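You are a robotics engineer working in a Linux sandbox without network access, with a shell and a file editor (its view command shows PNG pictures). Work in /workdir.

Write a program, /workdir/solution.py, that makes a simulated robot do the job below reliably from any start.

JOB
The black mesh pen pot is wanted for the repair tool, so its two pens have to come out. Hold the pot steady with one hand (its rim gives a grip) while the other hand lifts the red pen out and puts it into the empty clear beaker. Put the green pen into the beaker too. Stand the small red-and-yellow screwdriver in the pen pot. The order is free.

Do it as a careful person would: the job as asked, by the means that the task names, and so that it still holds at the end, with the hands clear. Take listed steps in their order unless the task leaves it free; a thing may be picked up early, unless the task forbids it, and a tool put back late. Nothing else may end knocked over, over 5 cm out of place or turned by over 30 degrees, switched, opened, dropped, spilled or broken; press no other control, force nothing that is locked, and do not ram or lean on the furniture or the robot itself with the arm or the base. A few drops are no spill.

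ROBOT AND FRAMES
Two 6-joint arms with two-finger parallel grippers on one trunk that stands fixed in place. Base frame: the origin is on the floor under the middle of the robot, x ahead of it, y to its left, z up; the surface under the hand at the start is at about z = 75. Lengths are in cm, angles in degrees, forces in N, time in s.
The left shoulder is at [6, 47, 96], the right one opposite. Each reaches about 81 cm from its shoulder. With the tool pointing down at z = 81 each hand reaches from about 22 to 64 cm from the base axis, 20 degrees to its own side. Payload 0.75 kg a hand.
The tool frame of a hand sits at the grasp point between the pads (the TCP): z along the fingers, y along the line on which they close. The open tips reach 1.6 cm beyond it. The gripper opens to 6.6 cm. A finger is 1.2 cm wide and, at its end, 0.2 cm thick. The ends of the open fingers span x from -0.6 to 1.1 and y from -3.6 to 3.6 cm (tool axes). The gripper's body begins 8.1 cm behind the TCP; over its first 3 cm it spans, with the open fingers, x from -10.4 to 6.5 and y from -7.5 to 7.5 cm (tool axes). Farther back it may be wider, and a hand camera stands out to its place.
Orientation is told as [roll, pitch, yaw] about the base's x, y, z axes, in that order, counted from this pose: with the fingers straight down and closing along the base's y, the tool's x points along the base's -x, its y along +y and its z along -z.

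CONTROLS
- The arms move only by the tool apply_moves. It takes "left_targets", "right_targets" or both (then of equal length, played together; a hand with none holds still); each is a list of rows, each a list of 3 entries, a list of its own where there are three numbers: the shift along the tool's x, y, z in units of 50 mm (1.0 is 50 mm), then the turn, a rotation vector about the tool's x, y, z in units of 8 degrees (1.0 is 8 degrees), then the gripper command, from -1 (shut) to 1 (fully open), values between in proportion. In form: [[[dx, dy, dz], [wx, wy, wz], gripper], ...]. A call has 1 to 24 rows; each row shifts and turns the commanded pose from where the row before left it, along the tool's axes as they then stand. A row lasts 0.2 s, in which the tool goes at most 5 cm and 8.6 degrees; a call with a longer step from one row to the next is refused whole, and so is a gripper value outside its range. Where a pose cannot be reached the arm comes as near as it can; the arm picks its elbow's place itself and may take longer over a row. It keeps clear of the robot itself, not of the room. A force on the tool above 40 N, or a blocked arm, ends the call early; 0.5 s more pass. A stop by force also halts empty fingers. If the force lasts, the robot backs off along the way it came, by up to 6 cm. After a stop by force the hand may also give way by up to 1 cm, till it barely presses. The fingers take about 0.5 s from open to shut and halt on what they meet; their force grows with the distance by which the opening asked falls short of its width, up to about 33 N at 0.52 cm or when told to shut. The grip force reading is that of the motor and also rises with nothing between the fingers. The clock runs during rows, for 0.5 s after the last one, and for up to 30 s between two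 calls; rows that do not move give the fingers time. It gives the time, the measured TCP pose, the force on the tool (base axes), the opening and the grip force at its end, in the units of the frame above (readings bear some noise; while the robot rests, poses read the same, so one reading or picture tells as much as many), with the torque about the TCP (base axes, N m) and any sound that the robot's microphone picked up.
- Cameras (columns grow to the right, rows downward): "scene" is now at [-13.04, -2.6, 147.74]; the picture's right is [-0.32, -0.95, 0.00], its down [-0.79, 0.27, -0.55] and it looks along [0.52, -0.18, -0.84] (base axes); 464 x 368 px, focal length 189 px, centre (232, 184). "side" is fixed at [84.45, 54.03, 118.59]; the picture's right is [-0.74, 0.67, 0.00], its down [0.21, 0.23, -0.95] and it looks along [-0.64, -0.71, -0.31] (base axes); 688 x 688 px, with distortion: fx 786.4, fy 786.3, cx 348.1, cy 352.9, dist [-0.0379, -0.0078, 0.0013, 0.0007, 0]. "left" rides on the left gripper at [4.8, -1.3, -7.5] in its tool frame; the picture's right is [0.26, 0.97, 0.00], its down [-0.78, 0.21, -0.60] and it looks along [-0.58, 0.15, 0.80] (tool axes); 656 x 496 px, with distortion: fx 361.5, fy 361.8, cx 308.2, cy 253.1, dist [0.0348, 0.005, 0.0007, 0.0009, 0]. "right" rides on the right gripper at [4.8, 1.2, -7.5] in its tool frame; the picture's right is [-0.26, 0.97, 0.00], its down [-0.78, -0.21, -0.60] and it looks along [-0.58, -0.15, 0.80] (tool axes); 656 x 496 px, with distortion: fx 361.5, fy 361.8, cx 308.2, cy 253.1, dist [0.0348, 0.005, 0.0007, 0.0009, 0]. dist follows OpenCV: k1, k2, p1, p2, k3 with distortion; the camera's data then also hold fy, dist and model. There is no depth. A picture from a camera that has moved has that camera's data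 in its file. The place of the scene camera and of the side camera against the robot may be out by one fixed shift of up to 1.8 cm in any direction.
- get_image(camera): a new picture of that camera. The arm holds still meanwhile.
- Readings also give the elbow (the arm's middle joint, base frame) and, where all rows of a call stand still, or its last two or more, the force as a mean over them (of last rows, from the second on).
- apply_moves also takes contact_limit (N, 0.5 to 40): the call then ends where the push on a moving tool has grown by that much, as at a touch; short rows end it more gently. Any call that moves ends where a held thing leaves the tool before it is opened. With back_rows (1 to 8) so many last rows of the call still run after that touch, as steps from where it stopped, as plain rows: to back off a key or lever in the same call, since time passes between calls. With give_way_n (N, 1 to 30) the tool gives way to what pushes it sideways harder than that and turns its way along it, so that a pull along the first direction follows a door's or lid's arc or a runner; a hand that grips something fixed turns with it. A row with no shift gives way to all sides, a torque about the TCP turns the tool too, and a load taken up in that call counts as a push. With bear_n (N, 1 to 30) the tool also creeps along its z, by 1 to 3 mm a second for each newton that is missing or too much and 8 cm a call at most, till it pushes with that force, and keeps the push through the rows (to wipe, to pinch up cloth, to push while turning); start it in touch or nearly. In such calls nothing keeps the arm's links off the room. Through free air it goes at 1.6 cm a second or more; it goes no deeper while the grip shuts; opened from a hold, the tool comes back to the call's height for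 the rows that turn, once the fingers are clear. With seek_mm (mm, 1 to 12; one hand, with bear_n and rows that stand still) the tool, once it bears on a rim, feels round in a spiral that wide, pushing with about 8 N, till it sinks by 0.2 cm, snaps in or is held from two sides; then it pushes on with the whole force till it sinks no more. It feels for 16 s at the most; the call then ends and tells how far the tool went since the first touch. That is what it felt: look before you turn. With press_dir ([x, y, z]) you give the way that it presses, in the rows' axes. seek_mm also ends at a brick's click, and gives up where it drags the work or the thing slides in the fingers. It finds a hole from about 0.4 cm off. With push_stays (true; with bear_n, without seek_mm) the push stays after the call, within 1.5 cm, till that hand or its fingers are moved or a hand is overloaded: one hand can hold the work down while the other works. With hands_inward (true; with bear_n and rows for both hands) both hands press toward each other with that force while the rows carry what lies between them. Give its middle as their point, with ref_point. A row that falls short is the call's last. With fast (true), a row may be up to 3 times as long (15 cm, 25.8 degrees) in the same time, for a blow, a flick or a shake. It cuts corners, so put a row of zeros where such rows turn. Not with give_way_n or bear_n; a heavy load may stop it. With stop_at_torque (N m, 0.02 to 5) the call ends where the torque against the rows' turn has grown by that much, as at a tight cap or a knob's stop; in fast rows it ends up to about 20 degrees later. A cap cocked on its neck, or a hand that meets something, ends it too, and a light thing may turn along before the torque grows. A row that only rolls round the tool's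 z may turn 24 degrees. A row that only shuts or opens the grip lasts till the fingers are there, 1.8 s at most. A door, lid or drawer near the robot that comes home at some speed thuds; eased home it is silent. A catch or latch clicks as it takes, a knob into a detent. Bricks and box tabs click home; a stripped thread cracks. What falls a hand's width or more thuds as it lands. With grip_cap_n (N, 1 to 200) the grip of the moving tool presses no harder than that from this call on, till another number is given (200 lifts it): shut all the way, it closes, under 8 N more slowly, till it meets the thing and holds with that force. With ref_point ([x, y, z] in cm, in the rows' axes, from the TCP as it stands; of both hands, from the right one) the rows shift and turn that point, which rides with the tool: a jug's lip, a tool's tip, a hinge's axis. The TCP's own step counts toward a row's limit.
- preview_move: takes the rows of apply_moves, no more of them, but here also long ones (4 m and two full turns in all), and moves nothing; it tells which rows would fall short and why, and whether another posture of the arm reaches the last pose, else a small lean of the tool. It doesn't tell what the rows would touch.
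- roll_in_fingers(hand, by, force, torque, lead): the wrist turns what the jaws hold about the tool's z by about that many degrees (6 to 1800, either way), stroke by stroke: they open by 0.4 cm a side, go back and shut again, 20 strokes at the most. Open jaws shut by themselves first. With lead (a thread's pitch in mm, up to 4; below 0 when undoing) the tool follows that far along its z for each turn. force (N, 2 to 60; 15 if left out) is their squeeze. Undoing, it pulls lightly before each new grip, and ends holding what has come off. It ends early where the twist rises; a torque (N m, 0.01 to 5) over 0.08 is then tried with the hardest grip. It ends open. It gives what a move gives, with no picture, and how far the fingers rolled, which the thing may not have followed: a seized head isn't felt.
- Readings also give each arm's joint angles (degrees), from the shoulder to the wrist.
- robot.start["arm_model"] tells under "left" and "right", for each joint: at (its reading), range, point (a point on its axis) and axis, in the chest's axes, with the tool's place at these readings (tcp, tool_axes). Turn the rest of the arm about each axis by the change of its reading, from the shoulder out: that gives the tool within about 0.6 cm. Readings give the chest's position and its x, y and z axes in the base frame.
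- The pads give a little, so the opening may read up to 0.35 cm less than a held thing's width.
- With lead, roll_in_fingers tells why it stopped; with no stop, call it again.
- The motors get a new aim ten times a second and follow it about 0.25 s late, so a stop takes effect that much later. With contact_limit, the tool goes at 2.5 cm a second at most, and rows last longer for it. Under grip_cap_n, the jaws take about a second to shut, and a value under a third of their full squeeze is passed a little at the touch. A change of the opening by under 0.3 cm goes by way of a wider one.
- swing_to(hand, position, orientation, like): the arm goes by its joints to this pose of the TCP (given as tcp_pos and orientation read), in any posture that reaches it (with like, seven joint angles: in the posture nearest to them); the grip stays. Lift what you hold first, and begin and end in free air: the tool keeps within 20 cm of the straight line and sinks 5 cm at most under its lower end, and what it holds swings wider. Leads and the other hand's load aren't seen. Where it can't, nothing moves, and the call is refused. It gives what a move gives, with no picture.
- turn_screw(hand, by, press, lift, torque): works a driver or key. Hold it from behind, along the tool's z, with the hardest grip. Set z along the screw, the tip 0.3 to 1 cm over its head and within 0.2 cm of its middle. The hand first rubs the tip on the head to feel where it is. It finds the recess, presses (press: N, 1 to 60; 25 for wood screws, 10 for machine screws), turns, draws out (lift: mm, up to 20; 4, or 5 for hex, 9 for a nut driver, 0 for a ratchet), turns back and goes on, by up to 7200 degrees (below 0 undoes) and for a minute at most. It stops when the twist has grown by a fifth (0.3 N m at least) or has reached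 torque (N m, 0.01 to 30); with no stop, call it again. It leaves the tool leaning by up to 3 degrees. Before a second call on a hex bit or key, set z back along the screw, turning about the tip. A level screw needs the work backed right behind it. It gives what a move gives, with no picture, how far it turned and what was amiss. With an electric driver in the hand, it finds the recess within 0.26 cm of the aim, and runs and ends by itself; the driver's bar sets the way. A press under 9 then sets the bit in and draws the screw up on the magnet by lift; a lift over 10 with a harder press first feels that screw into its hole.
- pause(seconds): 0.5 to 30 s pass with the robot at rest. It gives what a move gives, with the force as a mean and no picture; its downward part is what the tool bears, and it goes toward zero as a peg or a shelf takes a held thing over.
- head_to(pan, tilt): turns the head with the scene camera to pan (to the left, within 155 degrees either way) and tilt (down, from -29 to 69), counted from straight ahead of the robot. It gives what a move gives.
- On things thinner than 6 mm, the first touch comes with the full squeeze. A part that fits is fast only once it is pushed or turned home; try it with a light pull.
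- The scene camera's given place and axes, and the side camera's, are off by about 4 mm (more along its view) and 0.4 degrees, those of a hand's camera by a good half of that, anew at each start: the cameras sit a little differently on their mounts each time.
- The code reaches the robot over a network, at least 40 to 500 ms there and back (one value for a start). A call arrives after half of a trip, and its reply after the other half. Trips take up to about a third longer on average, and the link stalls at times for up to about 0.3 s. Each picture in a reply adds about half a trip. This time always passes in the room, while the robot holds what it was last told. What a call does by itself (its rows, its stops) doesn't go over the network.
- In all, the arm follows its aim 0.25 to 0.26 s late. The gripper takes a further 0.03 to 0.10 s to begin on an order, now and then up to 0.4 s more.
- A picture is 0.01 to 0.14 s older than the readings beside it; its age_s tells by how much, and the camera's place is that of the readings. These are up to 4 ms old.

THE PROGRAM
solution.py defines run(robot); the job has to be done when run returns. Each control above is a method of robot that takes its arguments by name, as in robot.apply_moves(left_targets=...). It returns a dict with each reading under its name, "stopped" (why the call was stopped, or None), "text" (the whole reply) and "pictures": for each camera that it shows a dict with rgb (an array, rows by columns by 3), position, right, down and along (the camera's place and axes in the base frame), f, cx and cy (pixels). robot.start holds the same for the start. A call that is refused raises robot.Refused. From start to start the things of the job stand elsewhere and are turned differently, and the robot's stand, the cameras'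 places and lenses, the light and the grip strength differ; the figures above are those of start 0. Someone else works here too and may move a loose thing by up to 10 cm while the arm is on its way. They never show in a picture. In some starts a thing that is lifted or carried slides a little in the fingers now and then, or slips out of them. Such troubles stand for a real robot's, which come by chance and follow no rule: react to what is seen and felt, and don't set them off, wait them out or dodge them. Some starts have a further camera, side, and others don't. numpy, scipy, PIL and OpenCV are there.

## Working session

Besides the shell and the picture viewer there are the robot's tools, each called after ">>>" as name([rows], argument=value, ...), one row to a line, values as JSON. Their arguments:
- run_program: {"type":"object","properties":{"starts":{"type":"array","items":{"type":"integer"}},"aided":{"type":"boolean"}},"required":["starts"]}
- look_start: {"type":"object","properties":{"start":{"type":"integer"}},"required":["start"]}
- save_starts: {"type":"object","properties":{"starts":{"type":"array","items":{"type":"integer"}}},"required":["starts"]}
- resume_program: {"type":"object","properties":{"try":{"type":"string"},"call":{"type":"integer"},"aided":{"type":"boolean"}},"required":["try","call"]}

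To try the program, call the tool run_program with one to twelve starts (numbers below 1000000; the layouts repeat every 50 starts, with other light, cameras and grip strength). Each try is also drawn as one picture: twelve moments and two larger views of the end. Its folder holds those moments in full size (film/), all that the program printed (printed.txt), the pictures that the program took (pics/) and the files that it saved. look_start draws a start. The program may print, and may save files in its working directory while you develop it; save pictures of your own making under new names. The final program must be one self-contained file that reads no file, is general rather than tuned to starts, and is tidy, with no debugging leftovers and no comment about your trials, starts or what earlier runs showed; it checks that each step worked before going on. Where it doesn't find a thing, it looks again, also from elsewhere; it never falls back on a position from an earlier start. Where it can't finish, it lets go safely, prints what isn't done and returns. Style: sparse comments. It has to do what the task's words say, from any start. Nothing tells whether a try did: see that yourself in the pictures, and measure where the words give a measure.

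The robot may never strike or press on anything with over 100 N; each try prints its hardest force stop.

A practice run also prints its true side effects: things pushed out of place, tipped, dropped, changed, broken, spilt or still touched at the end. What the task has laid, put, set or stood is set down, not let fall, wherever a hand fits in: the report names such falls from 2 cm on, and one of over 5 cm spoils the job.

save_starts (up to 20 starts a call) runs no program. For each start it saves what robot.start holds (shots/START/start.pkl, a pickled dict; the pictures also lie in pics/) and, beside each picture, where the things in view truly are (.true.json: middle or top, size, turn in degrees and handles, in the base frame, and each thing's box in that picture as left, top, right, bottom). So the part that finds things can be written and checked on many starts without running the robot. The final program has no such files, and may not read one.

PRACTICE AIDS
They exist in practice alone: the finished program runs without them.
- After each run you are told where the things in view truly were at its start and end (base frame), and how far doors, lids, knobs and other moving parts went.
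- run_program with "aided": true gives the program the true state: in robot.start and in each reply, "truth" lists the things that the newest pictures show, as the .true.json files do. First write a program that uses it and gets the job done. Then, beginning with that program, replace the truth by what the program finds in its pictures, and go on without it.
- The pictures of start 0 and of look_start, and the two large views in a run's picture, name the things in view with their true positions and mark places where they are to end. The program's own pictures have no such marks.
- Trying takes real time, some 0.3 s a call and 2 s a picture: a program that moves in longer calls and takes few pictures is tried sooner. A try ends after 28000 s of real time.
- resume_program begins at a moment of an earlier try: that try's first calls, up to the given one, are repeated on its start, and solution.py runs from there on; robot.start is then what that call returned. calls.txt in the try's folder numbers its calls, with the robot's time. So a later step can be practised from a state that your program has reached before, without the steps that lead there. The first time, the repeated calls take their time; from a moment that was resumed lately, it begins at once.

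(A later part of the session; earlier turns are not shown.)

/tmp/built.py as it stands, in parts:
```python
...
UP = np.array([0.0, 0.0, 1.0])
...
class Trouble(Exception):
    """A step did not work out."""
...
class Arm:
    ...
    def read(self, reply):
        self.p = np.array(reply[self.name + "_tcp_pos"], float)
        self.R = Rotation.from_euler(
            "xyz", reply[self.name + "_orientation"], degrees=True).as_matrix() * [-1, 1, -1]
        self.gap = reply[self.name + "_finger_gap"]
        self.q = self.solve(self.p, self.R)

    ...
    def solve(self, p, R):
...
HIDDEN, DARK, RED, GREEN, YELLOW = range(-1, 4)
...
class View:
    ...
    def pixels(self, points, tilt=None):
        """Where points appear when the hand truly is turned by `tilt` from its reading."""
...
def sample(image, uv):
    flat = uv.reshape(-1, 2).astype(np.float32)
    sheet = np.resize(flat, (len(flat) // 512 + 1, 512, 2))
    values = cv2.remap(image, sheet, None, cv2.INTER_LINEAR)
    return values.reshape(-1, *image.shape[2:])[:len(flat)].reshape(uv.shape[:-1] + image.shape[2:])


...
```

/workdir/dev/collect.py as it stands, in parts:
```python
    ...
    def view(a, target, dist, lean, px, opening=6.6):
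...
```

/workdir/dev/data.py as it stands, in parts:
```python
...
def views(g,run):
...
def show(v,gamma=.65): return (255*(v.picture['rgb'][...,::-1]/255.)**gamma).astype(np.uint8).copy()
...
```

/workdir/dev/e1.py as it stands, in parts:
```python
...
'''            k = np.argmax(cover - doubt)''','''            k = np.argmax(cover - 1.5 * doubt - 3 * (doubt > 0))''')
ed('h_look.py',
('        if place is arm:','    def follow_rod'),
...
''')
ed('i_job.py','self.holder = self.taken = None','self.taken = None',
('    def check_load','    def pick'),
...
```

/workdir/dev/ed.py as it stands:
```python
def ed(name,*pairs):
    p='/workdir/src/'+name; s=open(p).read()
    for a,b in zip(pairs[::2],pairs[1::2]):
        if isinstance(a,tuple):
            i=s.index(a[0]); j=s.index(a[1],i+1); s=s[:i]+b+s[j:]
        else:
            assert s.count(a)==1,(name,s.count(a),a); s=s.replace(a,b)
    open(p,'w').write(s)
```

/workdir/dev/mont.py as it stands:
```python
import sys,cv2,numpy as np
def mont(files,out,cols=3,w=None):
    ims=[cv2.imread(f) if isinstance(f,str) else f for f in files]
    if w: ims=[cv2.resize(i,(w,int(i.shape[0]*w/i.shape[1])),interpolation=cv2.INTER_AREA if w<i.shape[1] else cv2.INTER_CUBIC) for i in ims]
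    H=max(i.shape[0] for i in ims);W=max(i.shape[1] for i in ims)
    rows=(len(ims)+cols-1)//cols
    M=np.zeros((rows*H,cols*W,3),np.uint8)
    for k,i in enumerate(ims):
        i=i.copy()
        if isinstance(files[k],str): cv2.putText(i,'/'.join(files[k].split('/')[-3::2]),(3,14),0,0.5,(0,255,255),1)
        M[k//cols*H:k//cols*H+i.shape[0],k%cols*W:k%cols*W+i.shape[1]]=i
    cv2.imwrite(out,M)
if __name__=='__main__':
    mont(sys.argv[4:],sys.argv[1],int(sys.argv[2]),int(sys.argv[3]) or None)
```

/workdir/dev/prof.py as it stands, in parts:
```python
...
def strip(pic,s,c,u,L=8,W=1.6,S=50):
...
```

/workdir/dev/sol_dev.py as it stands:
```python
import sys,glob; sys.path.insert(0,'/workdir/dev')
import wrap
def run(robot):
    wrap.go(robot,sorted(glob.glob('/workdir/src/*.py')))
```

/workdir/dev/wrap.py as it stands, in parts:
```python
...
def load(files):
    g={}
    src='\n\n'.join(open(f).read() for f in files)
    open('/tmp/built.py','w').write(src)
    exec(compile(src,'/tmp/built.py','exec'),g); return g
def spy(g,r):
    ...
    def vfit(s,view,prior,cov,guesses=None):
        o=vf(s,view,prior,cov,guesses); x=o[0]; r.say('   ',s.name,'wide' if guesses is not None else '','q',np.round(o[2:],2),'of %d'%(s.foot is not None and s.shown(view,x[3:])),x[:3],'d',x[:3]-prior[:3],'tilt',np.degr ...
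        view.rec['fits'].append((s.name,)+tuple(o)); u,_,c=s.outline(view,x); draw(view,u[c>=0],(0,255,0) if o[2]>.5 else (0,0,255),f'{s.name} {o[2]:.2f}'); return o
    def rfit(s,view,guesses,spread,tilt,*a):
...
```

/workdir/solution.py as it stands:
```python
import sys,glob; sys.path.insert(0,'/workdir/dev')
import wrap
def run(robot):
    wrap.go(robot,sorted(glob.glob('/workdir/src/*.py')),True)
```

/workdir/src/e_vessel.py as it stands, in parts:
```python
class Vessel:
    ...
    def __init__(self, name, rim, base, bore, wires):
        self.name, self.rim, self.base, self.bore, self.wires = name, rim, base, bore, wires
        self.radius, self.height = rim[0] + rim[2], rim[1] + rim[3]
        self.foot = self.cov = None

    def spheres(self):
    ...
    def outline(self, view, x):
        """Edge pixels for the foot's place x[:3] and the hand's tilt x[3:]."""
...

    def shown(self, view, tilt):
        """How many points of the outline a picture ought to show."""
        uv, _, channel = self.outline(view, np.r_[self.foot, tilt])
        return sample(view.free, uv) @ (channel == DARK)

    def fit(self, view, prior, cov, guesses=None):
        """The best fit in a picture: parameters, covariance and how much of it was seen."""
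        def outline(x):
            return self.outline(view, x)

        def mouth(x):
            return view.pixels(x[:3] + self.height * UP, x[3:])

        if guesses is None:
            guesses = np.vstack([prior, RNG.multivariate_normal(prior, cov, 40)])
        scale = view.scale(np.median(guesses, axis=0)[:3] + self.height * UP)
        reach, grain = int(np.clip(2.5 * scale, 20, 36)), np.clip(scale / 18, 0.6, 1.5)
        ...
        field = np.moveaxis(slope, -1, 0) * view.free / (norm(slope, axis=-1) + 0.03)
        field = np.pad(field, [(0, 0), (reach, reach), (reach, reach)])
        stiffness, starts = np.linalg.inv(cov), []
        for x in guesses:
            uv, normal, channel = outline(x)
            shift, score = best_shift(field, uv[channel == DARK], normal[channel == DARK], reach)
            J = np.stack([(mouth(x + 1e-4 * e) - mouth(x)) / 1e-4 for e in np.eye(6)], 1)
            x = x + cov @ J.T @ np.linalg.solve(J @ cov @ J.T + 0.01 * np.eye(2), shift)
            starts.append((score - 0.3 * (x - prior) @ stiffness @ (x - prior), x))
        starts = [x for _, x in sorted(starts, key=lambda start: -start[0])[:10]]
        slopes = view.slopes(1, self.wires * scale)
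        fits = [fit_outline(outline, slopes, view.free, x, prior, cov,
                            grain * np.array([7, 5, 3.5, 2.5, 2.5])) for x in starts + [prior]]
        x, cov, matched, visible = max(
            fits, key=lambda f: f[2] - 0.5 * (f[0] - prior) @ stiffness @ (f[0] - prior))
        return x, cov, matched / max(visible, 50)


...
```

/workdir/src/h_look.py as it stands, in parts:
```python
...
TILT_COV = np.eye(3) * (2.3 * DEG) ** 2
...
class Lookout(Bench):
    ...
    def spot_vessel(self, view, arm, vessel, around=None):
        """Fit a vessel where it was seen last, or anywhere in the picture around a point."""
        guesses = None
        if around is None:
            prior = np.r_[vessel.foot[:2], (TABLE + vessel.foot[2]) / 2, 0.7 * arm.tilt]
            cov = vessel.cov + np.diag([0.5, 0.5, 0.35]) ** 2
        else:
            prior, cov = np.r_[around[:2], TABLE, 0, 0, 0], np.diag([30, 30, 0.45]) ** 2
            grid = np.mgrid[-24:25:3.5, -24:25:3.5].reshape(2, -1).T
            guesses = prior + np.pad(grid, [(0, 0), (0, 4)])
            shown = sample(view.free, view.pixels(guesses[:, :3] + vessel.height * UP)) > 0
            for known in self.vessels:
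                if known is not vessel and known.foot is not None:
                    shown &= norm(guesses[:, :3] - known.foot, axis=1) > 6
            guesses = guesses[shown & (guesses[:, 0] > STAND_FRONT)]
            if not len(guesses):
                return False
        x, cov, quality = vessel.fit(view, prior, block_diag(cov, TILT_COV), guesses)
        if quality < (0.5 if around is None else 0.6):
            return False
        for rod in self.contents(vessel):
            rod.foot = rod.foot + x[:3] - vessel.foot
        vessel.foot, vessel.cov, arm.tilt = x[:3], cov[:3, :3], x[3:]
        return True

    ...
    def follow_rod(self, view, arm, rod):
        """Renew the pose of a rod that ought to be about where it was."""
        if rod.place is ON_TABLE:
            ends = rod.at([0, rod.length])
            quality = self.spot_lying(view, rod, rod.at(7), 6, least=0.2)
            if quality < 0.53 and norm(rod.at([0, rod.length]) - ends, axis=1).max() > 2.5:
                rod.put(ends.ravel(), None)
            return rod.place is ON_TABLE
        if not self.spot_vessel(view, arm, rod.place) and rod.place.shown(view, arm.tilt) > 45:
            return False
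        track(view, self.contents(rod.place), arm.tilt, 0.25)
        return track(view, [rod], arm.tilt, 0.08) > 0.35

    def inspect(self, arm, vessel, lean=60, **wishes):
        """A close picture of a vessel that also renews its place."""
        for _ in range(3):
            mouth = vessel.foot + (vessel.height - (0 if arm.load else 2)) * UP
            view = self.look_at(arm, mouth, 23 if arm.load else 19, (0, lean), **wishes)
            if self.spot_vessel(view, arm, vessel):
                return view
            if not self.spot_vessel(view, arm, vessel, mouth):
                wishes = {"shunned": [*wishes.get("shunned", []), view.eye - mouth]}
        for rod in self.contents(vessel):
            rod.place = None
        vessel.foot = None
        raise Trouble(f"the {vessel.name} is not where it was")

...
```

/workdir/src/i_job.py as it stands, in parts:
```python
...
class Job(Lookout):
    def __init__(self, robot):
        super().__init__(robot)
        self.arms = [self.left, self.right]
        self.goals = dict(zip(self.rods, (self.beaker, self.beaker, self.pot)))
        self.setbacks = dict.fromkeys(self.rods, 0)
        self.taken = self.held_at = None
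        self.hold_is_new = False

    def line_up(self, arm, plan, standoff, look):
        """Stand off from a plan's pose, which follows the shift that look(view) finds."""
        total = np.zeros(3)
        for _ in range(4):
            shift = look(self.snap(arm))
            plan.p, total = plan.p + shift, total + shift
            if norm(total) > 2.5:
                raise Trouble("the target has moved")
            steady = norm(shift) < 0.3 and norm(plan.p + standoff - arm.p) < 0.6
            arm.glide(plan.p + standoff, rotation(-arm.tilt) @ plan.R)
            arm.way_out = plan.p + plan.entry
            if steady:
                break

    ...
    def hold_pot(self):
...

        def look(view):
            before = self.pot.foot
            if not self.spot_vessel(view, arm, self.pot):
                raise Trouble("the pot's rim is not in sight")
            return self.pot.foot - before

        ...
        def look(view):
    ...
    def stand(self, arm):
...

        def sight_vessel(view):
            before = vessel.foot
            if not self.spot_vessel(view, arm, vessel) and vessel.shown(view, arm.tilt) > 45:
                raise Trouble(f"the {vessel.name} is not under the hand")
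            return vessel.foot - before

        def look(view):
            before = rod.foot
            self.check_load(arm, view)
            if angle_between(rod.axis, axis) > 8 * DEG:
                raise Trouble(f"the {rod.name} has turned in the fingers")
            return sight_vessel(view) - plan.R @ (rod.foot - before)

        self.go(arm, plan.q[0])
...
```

```bash
cd /workdir; f(){ awk -v a=$2 -v b=$3 '$1>=a && $1<=b' runs/029_start$1/trace.txt | grep -E "  (beaker|pen pot) |PRINT|close_in|stand" | cut -c1-112; echo; }; f 29 64 82; f 24 65 96; f 24 185 222; f 29 368 400
```

```text
64 PRINT SHIFT beaker [-1.1  3.6]
64 stand right
67 close_in right cost 0.5  
68     beaker  q [0.17] of 36 [38.1  -1.24 75.08] d [1.25 0.44 0.34] tilt [-2.8  4.1  0.9]
71     beaker  q [0.53] of 67 [37.47 -2.97 73.82] d [ 0.63 -1.29 -0.92] tilt [ 6.6  1.  -0.1]
82     beaker  q [0.27] of 96 [36.22 -4.17 74.45] d [-1.25 -1.19  0.04] tilt [ 6.6 -1.7  0.6]
82     beaker wide q [0.66] of 92 [38.98 -8.38 75.04] d [ 1.51 -5.4   0.04] tilt [0.5 0.5 0. ]

65 PRINT SHIFT beaker [6.4 5.6]
65 stand right
68 close_in right cost 1.3  
69     beaker  q [0.21] of 33 [37.   17.26 75.12] d [0.29 1.16 0.38] tilt [-2.7  6.7 -1.3]
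73     beaker  q [0.19] of 91 [37.31 16.58 74.69] d [ 0.6   0.48 -0.05] tilt [ 1.2  5.5 -1. ]
73 PRINT Setback: the beaker is not under the hand.
74 stand right
77     beaker  q [0.22] of 96 [37.23 16.21 74.67] d [ 0.52  0.11 -0.08] tilt [ 1.5  6.3 -0. ]
77     beaker wide q [0.34] of 96 [34.16 37.78 74.95] d [-2.55 21.68 -0.05] tilt [ 1.  -0.1  0. ]
80     beaker  q [0.2] of 96 [36.11 15.97 75.07] d [-0.6  -0.13  0.33] tilt [ 0.4  2.2 -2.9]
80     beaker wide q [0.33] of 96 [18.27 29.18 75.01] d [-18.44  13.08   0.01] tilt [ 1.1 -0.7  0.1]
83     beaker  q [0.26] of 96 [36.4  15.55 74.61] d [-0.31 -0.55 -0.13] tilt [ 4.6  2.5 -0.9]
83     beaker wide q [0.65] of 96 [30.46 10.81 75.48] d [-6.26 -5.29  0.48] tilt [0.4 1.6 0.1]
83 PRINT Setback: the beaker is not where it was.
85     beaker wide q [0.8] of 0 [31.09 11.05 75.18] d [2.09 1.05 0.18] tilt [-1.   1.4  0.1]
87     beaker  q [0.69] of 96 [30.59 10.68 75.29] d [-0.51 -0.37  0.2 ] tilt [-0.8  1.2  0.3]
87 stand right
92     beaker  q [0.46] of 96 [30.52 10.03 74.63] d [-0.06 -0.66 -0.51] tilt [ 1.1  3.4 -0.3]
92     beaker wide q [0.38] of 96 [49.61 23.54 74.95] d [19.03 12.86 -0.05] tilt [ 0.9 -0.6 -0. ]
95     beaker  q [0.69] of 96 [30.74 10.82 74.99] d [ 0.15  0.14 -0.15] tilt [-0.9  1.2  0.2]

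185 PRINT SHIFT pen pot [ 2.6 -3.6]
185 stand right
189 close_in right cost 1.1  
190     pen pot  q [0.15] of 59 [ 27.   -11.16  74.65] d [-0.21  0.5  -0.02] tilt [-2.3 -0.9 -0.3]
190 PRINT Setback: the pen pot is not under the hand.
190 stand right
193     pen pot  q [0.46] of 105 [ 27.17 -10.94  74.61] d [-0.04  0.72 -0.07] tilt [-2.8 -1.1  1.2]
193     pen pot wide q [0.5] of 109 [27.19 -9.84 74.77] d [-0.02  1.82 -0.23] tilt [-0.4 -0.9 -0.1]
195     pen pot  q [0.71] of 90 [ 26.6  -10.05  74.55] d [-0.61  1.61 -0.13] tilt [-8.6 -3.3 -0.4]
196 close_in right cost 0.9  
197     pen pot  q [0.56] of 53 [26.48 -9.51 74.64] d [-0.12  0.54 -0.14] tilt [-7.7 -3.  -0.5]
199     pen pot  q [0.46] of 64 [26.3  -9.14 74.67] d [-0.18  0.36 -0.15] tilt [-5.9 -2.5 -0.5]
199 PRINT Setback: the pen pot is not under the hand.
200 stand right
203     pen pot  q [0.53] of 90 [ 26.4  -10.27  74.49] d [-0.08 -0.76 -0.33] tilt [-4.3  0.9 -0.7]
204 close_in right cost 1.0  
205     pen pot  q [0.41] of 45 [25.82 -9.22 74.57] d [-0.58  1.04 -0.18] tilt [-7.6 -2.  -1.6]
205 PRINT Setback: the pen pot is not under the hand.
205 stand right
208     pen pot  q [0.54] of 109 [ 26.23 -10.2   74.69] d [-0.17  0.07 -0.05] tilt [-3.5  1.1 -0.5]
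209 close_in right cost 0.9  
210     pen pot  q [0.59] of 58 [26.06 -9.21 74.66] d [-0.17  0.99 -0.19] tilt [-5.5 -0.7 -0.8]
212     pen pot  q [0.55] of 67 [25.78 -9.04 74.6 ] d [-0.27  0.18 -0.23] tilt [-4.8 -0.1 -0.5]
214     pen pot  q [0.64] of 63 [25.87 -8.73 74.48] d [ 0.09  0.31 -0.32] tilt [-3.4 -0.4 -0.5]
216     pen pot  q [0.62] of 63 [25.79 -8.43 74.54] d [-0.07  0.3  -0.2 ] tilt [-2.4 -0.1 -0.5]
220     pen pot  q [0.38] of 29 [25.25 -8.51 74.78] d [-0.54 -0.08  0.01] tilt [-0.9  2.2 -0.3]

368 PRINT SHIFT pen pot [-1.7 -4.4]
368 stand right
372 close_in right cost 2.1  
373     pen pot  q [0.31] of 60 [24.09 -9.88 74.71] d [ 0.52  0.7  -0.08] tilt [-3.8  2.8 -0.9]
373 PRINT Setback: the pen pot is not under the hand.
373 stand right
376     pen pot  q [0.51] of 107 [23.95 -9.64 74.9 ] d [0.38 0.94 0.1 ] tilt [-3.9  3.8  1. ]
377 close_in right cost 1.9  
378     pen pot  q [0.26] of 54 [23.69 -9.59 74.99] d [-0.27  0.05  0.04] tilt [-3.7  1.9  0.8]
378 PRINT Setback: the pen pot is not under the hand.
378 stand right
381     pen pot  q [0.63] of 110 [24.49 -8.69 74.97] d [0.54 0.95 0.02] tilt [-2.1  2.9  2.1]
382 close_in right cost 2.1  
383     pen pot  q [0.45] of 53 [24.66 -8.08 74.83] d [ 0.17  0.61 -0.15] tilt [-3.8  2.4  1.1]
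383 PRINT Setback: the pen pot is not under the hand.
383 stand right
386     pen pot  q [0.55] of 110 [24.84 -8.12 75.26] d [0.35 0.57 0.28] tilt [-0.5  2.5  2.2]
387 close_in right cost 2.2  
388     pen pot  q [0.7] of 61 [25.19 -6.91 74.8 ] d [ 0.35  1.21 -0.33] tilt [ 0.8 -0.6  1. ]
390     pen pot  q [0.78] of 63 [25.06 -6.64 74.58] d [-0.13  0.26 -0.32] tilt [ 1.8 -0.4  0.7]
392     pen pot  q [0.79] of 67 [25.18 -6.63 74.59] d [ 0.12  0.01 -0.2 ] tilt [ 1.9 -0.6  0.4]
397     pen pot  q [0.58] of 35 [24.88 -6.49 74.72] d [-0.3   0.14 -0.08] tilt [ 1.7 -0.   0.3]
```

```bash
cd /workdir/dev; cat > chi.py <<'E'
from rp import *
out=[]
for run in sorted(glob.glob('/workdir/runs/02[2-9]_start*')):
    V=pickle.load(open(run+'/views.pkl','rb')); last={}
    for r in V:
        k=0
        for f in r['fits']:
            if f[0] not in('pen pot','beaker'): continue
            wide=k>0 or f[0] not in last; k+=1
            if not wide and f[3]>=.5:
                foot,cov=last[f[0]]; prior=np.r_[foot[:2],(TABLE+foot[2])/2,.7*r['arms'][r['arm']]['tilt']]
                C=block_diag(cov+np.diag([.5,.5,.35])**2,TILT_COV); d=f[1]-prior
                out.append((run[14:],r['n'],f[0][0],round(f[3],2),round(d@np.linalg.solve(C,d),1)))
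            if f[3]>=(.6 if wide else .5): last[f[0]]=f[1][:3],f[2][:3,:3]
N=[o for o in out if o[0][:3]<'028']; print(len(N),np.percentile([o[4] for o in N],[50,90,97,99]),np.percentile([o[3] for o in N],[1,5,25,50]))
print(*['%s/%d%s q%.2f %.0f;'%o for o in N if o[4]>7]); print(*['%s/%d%s q%.2f %.0f;'%o for o in out if o[4]>5 and o[0][:3]>='028'])
E
python chi.py; R=/workdir/runs/029_start24/ovl; S=/workdir/runs/029_start29/ovl; python mont.py /tmp/m.png 3 500 $R/193.jpg $R/220.jpg $R/073.jpg $S/071.jpg $S/376.jpg $S/397.jpg
```

```text
889 [1.   3.6  6.   7.78] [0.53 0.59 0.75 0.83]
023_start1/129p q0.99 9; 023_start23/39p q0.89 9; 023_start36/40p q0.60 8; 023_start38/37p q0.75 9; 023_start38/118p q0.86 23; 024_start17/12p q0.87 9; 024_start17/161p q0.96 11; 024_start37/16p q0.59 8; 024_start72/29p q0.86 7; 025_start122/29p q0.88 8; 025_start122/31p q0.77 8; 025_start14/134b q0.79 8; 025_start73/41p q0.78 8; 025_start73/77b q0.88 8; 025_start78/21p q0.87 12; 025_start78/92p q0.92 7; 025_start8/20p q0.88 8; 027_start11/14p q0.81 9; 027_start12/59b q0.87 8;
028_start24/12p q0.79 6; 028_start24/46p q0.64 7; 028_start24/48p q0.87 9; 028_start24/88b q0.77 6; 028_start24/91b q0.66 6; 028_start24/139p q0.86 6; 028_start24/176p q0.86 11; 028_start24/239p q0.92 7; 028_start24/243p q0.88 9; 028_start24/259p q0.90 7; 028_start24/313p q0.83 7; 028_start24/361p q0.51 55; 028_start24/368p q0.52 8; 028_start24/382p q0.80 11; 028_start26/8p q0.92 5; 028_start26/23p q0.57 10; 028_start26/25p q0.85 9; 028_start26/40p q0.90 6; 028_start26/96p q0.97 10; 028_start26/157p q0.93 11; 028_start26/198p q0.97 7; 028_start26/202p q0.96 8; 028_start26/265p q0.99 20; 028_start26/310p q0.99 7; 028_start26/401p q0.70 38; 028_start26/409p q0.78 11; 028_start27/65b q0.54 44; 028_start27/81p q0.95 6;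 028_start27/167p q0.53 84; 028_start27/181p q0.98 33; 029_start24/12p q0.79 6; 029_start24/50p q0.86 5; 029_start24/102b q0.62 8; 029_start24/111b q0.88 6; 029_start24/114b q0.69 5; 029_start24/117b q0.71 6; 029_start24/149p q0.92 6; 029_start24/153p q0.79 9; 029_start24/195p q0.71 47; 029_start24/210p q0.59 6; 029_start26/8p q0.93 6; 029_start26/23p q0.57 11; 029_start26/25p q0.80 9; 029_start26/39p q0.89 5; 029_start26/186p q0.86 7; 029_start29/71b q0.53 30; 029_start29/340p q0.74 6; 029_start29/376p q0.51 49; 029_start29/388p q0.70 7; 029_start30/16b q0.80 10; 029_start30/31p q0.97 12; 029_start30/36p q0.83 8; 029_start30/39p q0.77 6; 029_start30/53p q0.73 11; 029_start30/96b q0.76 28; 029_start30/116p q0.76 8; 029_start30/118p q0.76 5; 029_start30/133p q0.89 7; 029_start30/216p q0.92 10;
```

```bash
cd /workdir/dev; cat > lastlook.py <<'E'
import glob,sys,re
for f in sorted(sum([glob.glob('/workdir/runs/%s_start*/trace.txt'%a) for a in sys.argv[1:]],[])):
    L=open(f).read().split('\n'); on=False; out=[]
    for l in L:
        if ' stand ' in l: st=True; on=False
        elif re.search(r' (pick|hold_pot|look_into|release_pot)',l): st=on=False
        if 'close_in' in l and st: on=True; out.append('|')
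        m=re.search(r'(beaker|pen pot)  q \[(.*?)\] of (\d+) .* d \[(.*?)\]',l)
        if on and m: out.append('%s%s/%s(%.1f)'%(m[1][0],m[2].strip()[1:],m[3],sum(float(x)**2 for x in m[4].split())**.5))
        if on and 'Setback' in l: out.append('!')
    print(f[14:-10],*out)
E
python lastlook.py 029
```

```text
029_start24 | b.21/33(1.3) b.19/91(0.8) ! | b.17/29(1.4) b.62/78(1.5) | p.15/59(0.5) ! | p.56/53(0.6) p.46/64(0.4) ! | p.41/45(1.2) ! | p.59/58(1.0) p.55/67(0.4) p.64/63(0.5) p.62/63(0.4) p.38/29(0.5)
029_start26 | b.32/35(1.1) b.19/70(0.2) ! | b.4/33(0.1) b.76/58(0.3) | b.79/70(0.2) b.79/94(0.3) | p.4/74(1.0) ! | p.85/67(0.4) p.84/69(0.6) p.86/67(0.4) p.6/34(0.9)
029_start29 | b.17/36(1.4) b.53/67(1.7) | b.83/62(0.3) b.68/64(0.4) | p.31/60(0.9) ! | p.26/54(0.3) ! | p.45/53(0.7) ! | p.7/61(1.3) p.78/63(0.4) p.79/67(0.2) p.58/35(0.3)
029_start30 | b.32/29(0.6) b.75/75(1.3) | b.65/58(0.2) b.74/80(0.6) | p.19/57(0.2) ! | p.79/62(0.4) p.79/62(0.3) p.56/28(1.0)
```

```bash
cd /workdir/dev; python - <<'E'
from ed import ed
ed('e_vessel.py','''        self.foot = self.cov = None
''','''        self.foot = self.cov = self.quality = None
''','''    def shown(self, view, tilt):
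        """How many points of the outline a picture ought to show."""
        uv, _, channel = self.outline(view, np.r_[self.foot, tilt])
        return sample(view.free, uv) @ (channel == DARK)
''','''    def shown(self, view, tilt):
        """How many points of the outline a picture ought to show."""
        uv, _, channel = self.outline(view, np.r_[self.foot, tilt])
        return sample(view.free, uv) @ (channel == DARK)

    def missing(self, view, tilt, least_shown):
        """Whether the last fit found too little for the part of it that ought to show."""
        shown = self.shown(view, tilt)
        return shown > least_shown and self.quality < np.interp(shown, (12, 50), (0, 0.5))
''','''            return view.pixels(x[:3] + self.height * UP, x[3:])
''','''            return view.pixels(x[:3] + self.height * UP, x[3:])

        def surprise(x):
            return (x - prior) @ stiffness @ (x - prior)
''','0.3 * (x - prior) @ stiffness @ (x - prior), x','0.3 * surprise(x), x',
'''        x, cov, matched, visible = max(
            fits, key=lambda f: f[2] - 0.5 * (f[0] - prior) @ stiffness @ (f[0] - prior))
        return x, cov, matched / max(visible, 50)
''','''        x, cov, matched, visible = max(fits, key=lambda fit: fit[2] - 0.5 * surprise(fit[0]))
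        self.quality = matched / max(visible, 50) - 0.012 * max(surprise(x) - 7, 0)
        return x, cov
''','"""The best fit in a picture: parameters, covariance and how much of it was seen."""','"""The best fit\'s parameters and covariance; its quality is kept."""')
ed('h_look.py','''        x, cov, quality = vessel.fit(view, prior, block_diag(cov, TILT_COV), guesses)
        if quality <''','''        x, cov = vessel.fit(view, prior, block_diag(cov, TILT_COV), guesses)
        if vessel.quality <''','rod.place.shown(view, arm.tilt) > 45:','rod.place.missing(view, arm.tilt, 45):',
'''        for _ in range(3):
            mouth = vessel.foot''','''        for _ in range(4):
            mouth = vessel.foot''')
ed('i_job.py',('        def sight_vessel(view):','        def look(view):\n            before = rod.foot'),'''        def sight_vessel(view, least_shown=20):
            before = vessel.foot
            if not self.spot_vessel(view, arm, vessel) and vessel.missing(view, arm.tilt, least_shown):
                self.doubted = rod
                raise Trouble(f"the {vessel.name} is not under the hand")
            return vessel.foot - before

''','''            return sight_vessel(view) - plan.R @ (rod.foot - before)
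''','''            # Little of the vessel shows from here, so a second doubt is left to the closer look.
            shift = sight_vessel(view, 45 if self.doubted is rod else 20)
            return shift - plan.R @ (rod.foot - before)
''','self.taken = self.held_at = None','self.taken = self.held_at = self.doubted = None')
s=open('wrap.py').read()
s=s.replace("o=vf(s,view,prior,cov,guesses); x=o[0];","o=vf(s,view,prior,cov,guesses)+(s.quality,); x=o[0];").replace("f'{s.name} {o[2]:.2f}'); return o","f'{s.name} {o[2]:.2f}'); return o[:2]")
open('wrap.py','w').write(s)
E
sed -n '/def stand/,/def confirm/p' ../src/i_job.py; cd ..; awk '$1>=135 && $1<=215' runs/029_start29/trace.txt | grep -v -E "glide|grip|heave|held|green|track|  (beaker|pen pot) |q 0.0" | cut -c1-100 | head -40
```

```text
    def stand(self, arm):
        rod, vessel = arm.load, self.goals[arm.load]
        if not self.holder:
            self.rest(arm.other)
        self.check_load(arm, self.snap(arm))
        plans, purpose = self.placings(arm, rod, vessel), f"over the {vessel.name}"
        if self.holder and rod is not self.red:
            worth = 4 if self.contents(self.pot) else 1
            if plans.least() > self.placings(arm, rod, vessel, alone=True).least() + worth:
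                return self.release_pot()
        self.check_load(arm, self.inspect(arm, vessel, near=plans.first(purpose).q[0]))
        plan, axis = self.placings(arm, rod, vessel).first(purpose), rod.axis

        def sight_vessel(view, least_shown=20):
            before = vessel.foot
            if not self.spot_vessel(view, arm, vessel) and vessel.missing(view, arm.tilt, least_shown):
                self.doubted = rod
                raise Trouble(f"the {vessel.name} is not under the hand")
            return vessel.foot - before

        def look(view):
            before = rod.foot
            self.check_load(arm, view)
            if angle_between(rod.axis, axis) > 8 * DEG:
                raise Trouble(f"the {rod.name} has turned in the fingers")
            # Little of the vessel shows from here, so a second doubt is left to the closer look.
            shift = sight_vessel(view, 45 if self.doubted is rod else 20)
            return shift - plan.R @ (rod.foot - before)

        self.go(arm, plan.q[0])
        self.close_in(arm, plan, look, sight_vessel)
        self.let_go(arm, plan.R, vessel, plan.exit)
        self.unconfirmed.add(rod)

    def confirm(self, arms, rod):
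139 look_into right beaker 
147     red pen q 0.51 [37.39 -0.1  75.56] [ 0.66 -0.75  0.  ]
149     red pen q 0.42 [38.32 -0.74 75.72] [ 0.4  -0.92 -0.  ]
151     red pen q 0.48 [36.91  2.33 75.54] [ 0.49 -0.87  0.  ]
153     red pen q 0.56 [38.15 -0.79 75.71] [ 0.08 -1.   -0.  ]
153 pick right red pen cost 8.8 s 12.1 pivot -53
155 sink_onto right cost 8.8 s 12.1 pivot -53 
156     red pen q 0.28 [42.01 -7.38 75.51] [ 0.02 -1.   -0.  ]
156 PRINT Setback: the red pen is not where it was.
156 find_rod  red pen
156 look_into right pen pot 
164 look_into right beaker 
172     red pen q 0.35 [42.24 -2.79 75.43] [-0.95  0.3   0.  ]
178     red pen q 0.94 [37.76  1.27 75.44] [ 0.27 -0.96  0.  ]
180     red pen q 0.52 [38.95 -2.05 75.57] [ 0.49 -0.87 -0.01]
183     red pen q 0.34 [ 64.57 -26.91  75.38] [-1.    0.01  0.  ]
186     red pen q 0.73 [38.11 -0.14 75.67] [ 0.16 -0.99 -0.  ]
188     red pen q 0.59 [38.33 -1.01 75.78] [ 0.47 -0.88 -0.  ]
189 pick right red pen cost 4.4 s 11.6 pivot 62
190 sink_onto right cost 4.4 s 11.6 pivot 62 
191 PRINT Setback: the red pen is not where it was.
191 find_rod  red pen
191 look_into right pen pot 
197 look_into right beaker 
199     red pen q 0.14 [42.07 -8.58 75.29] [-0.12  0.16  0.98]
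205     red pen q 0.96 [38.49 -1.03 75.58] [ 0.62 -0.79  0.01]
207     red pen q 0.57 [39.29 -2.07 75.87] [ 0.47 -0.88 -0.  ]
207 pick right red pen cost 3.4 s 10.5 pivot 62
209 sink_onto right cost 3.4 s 10.5 pivot 62 
210 PRINT Setback: the red pen is not where it was.
210 find_rod  red pen
210 look_into right pen pot 
```

```bash
cd /workdir; cp dev/sol_dev.py solution.py
```

```text
(no output)
```

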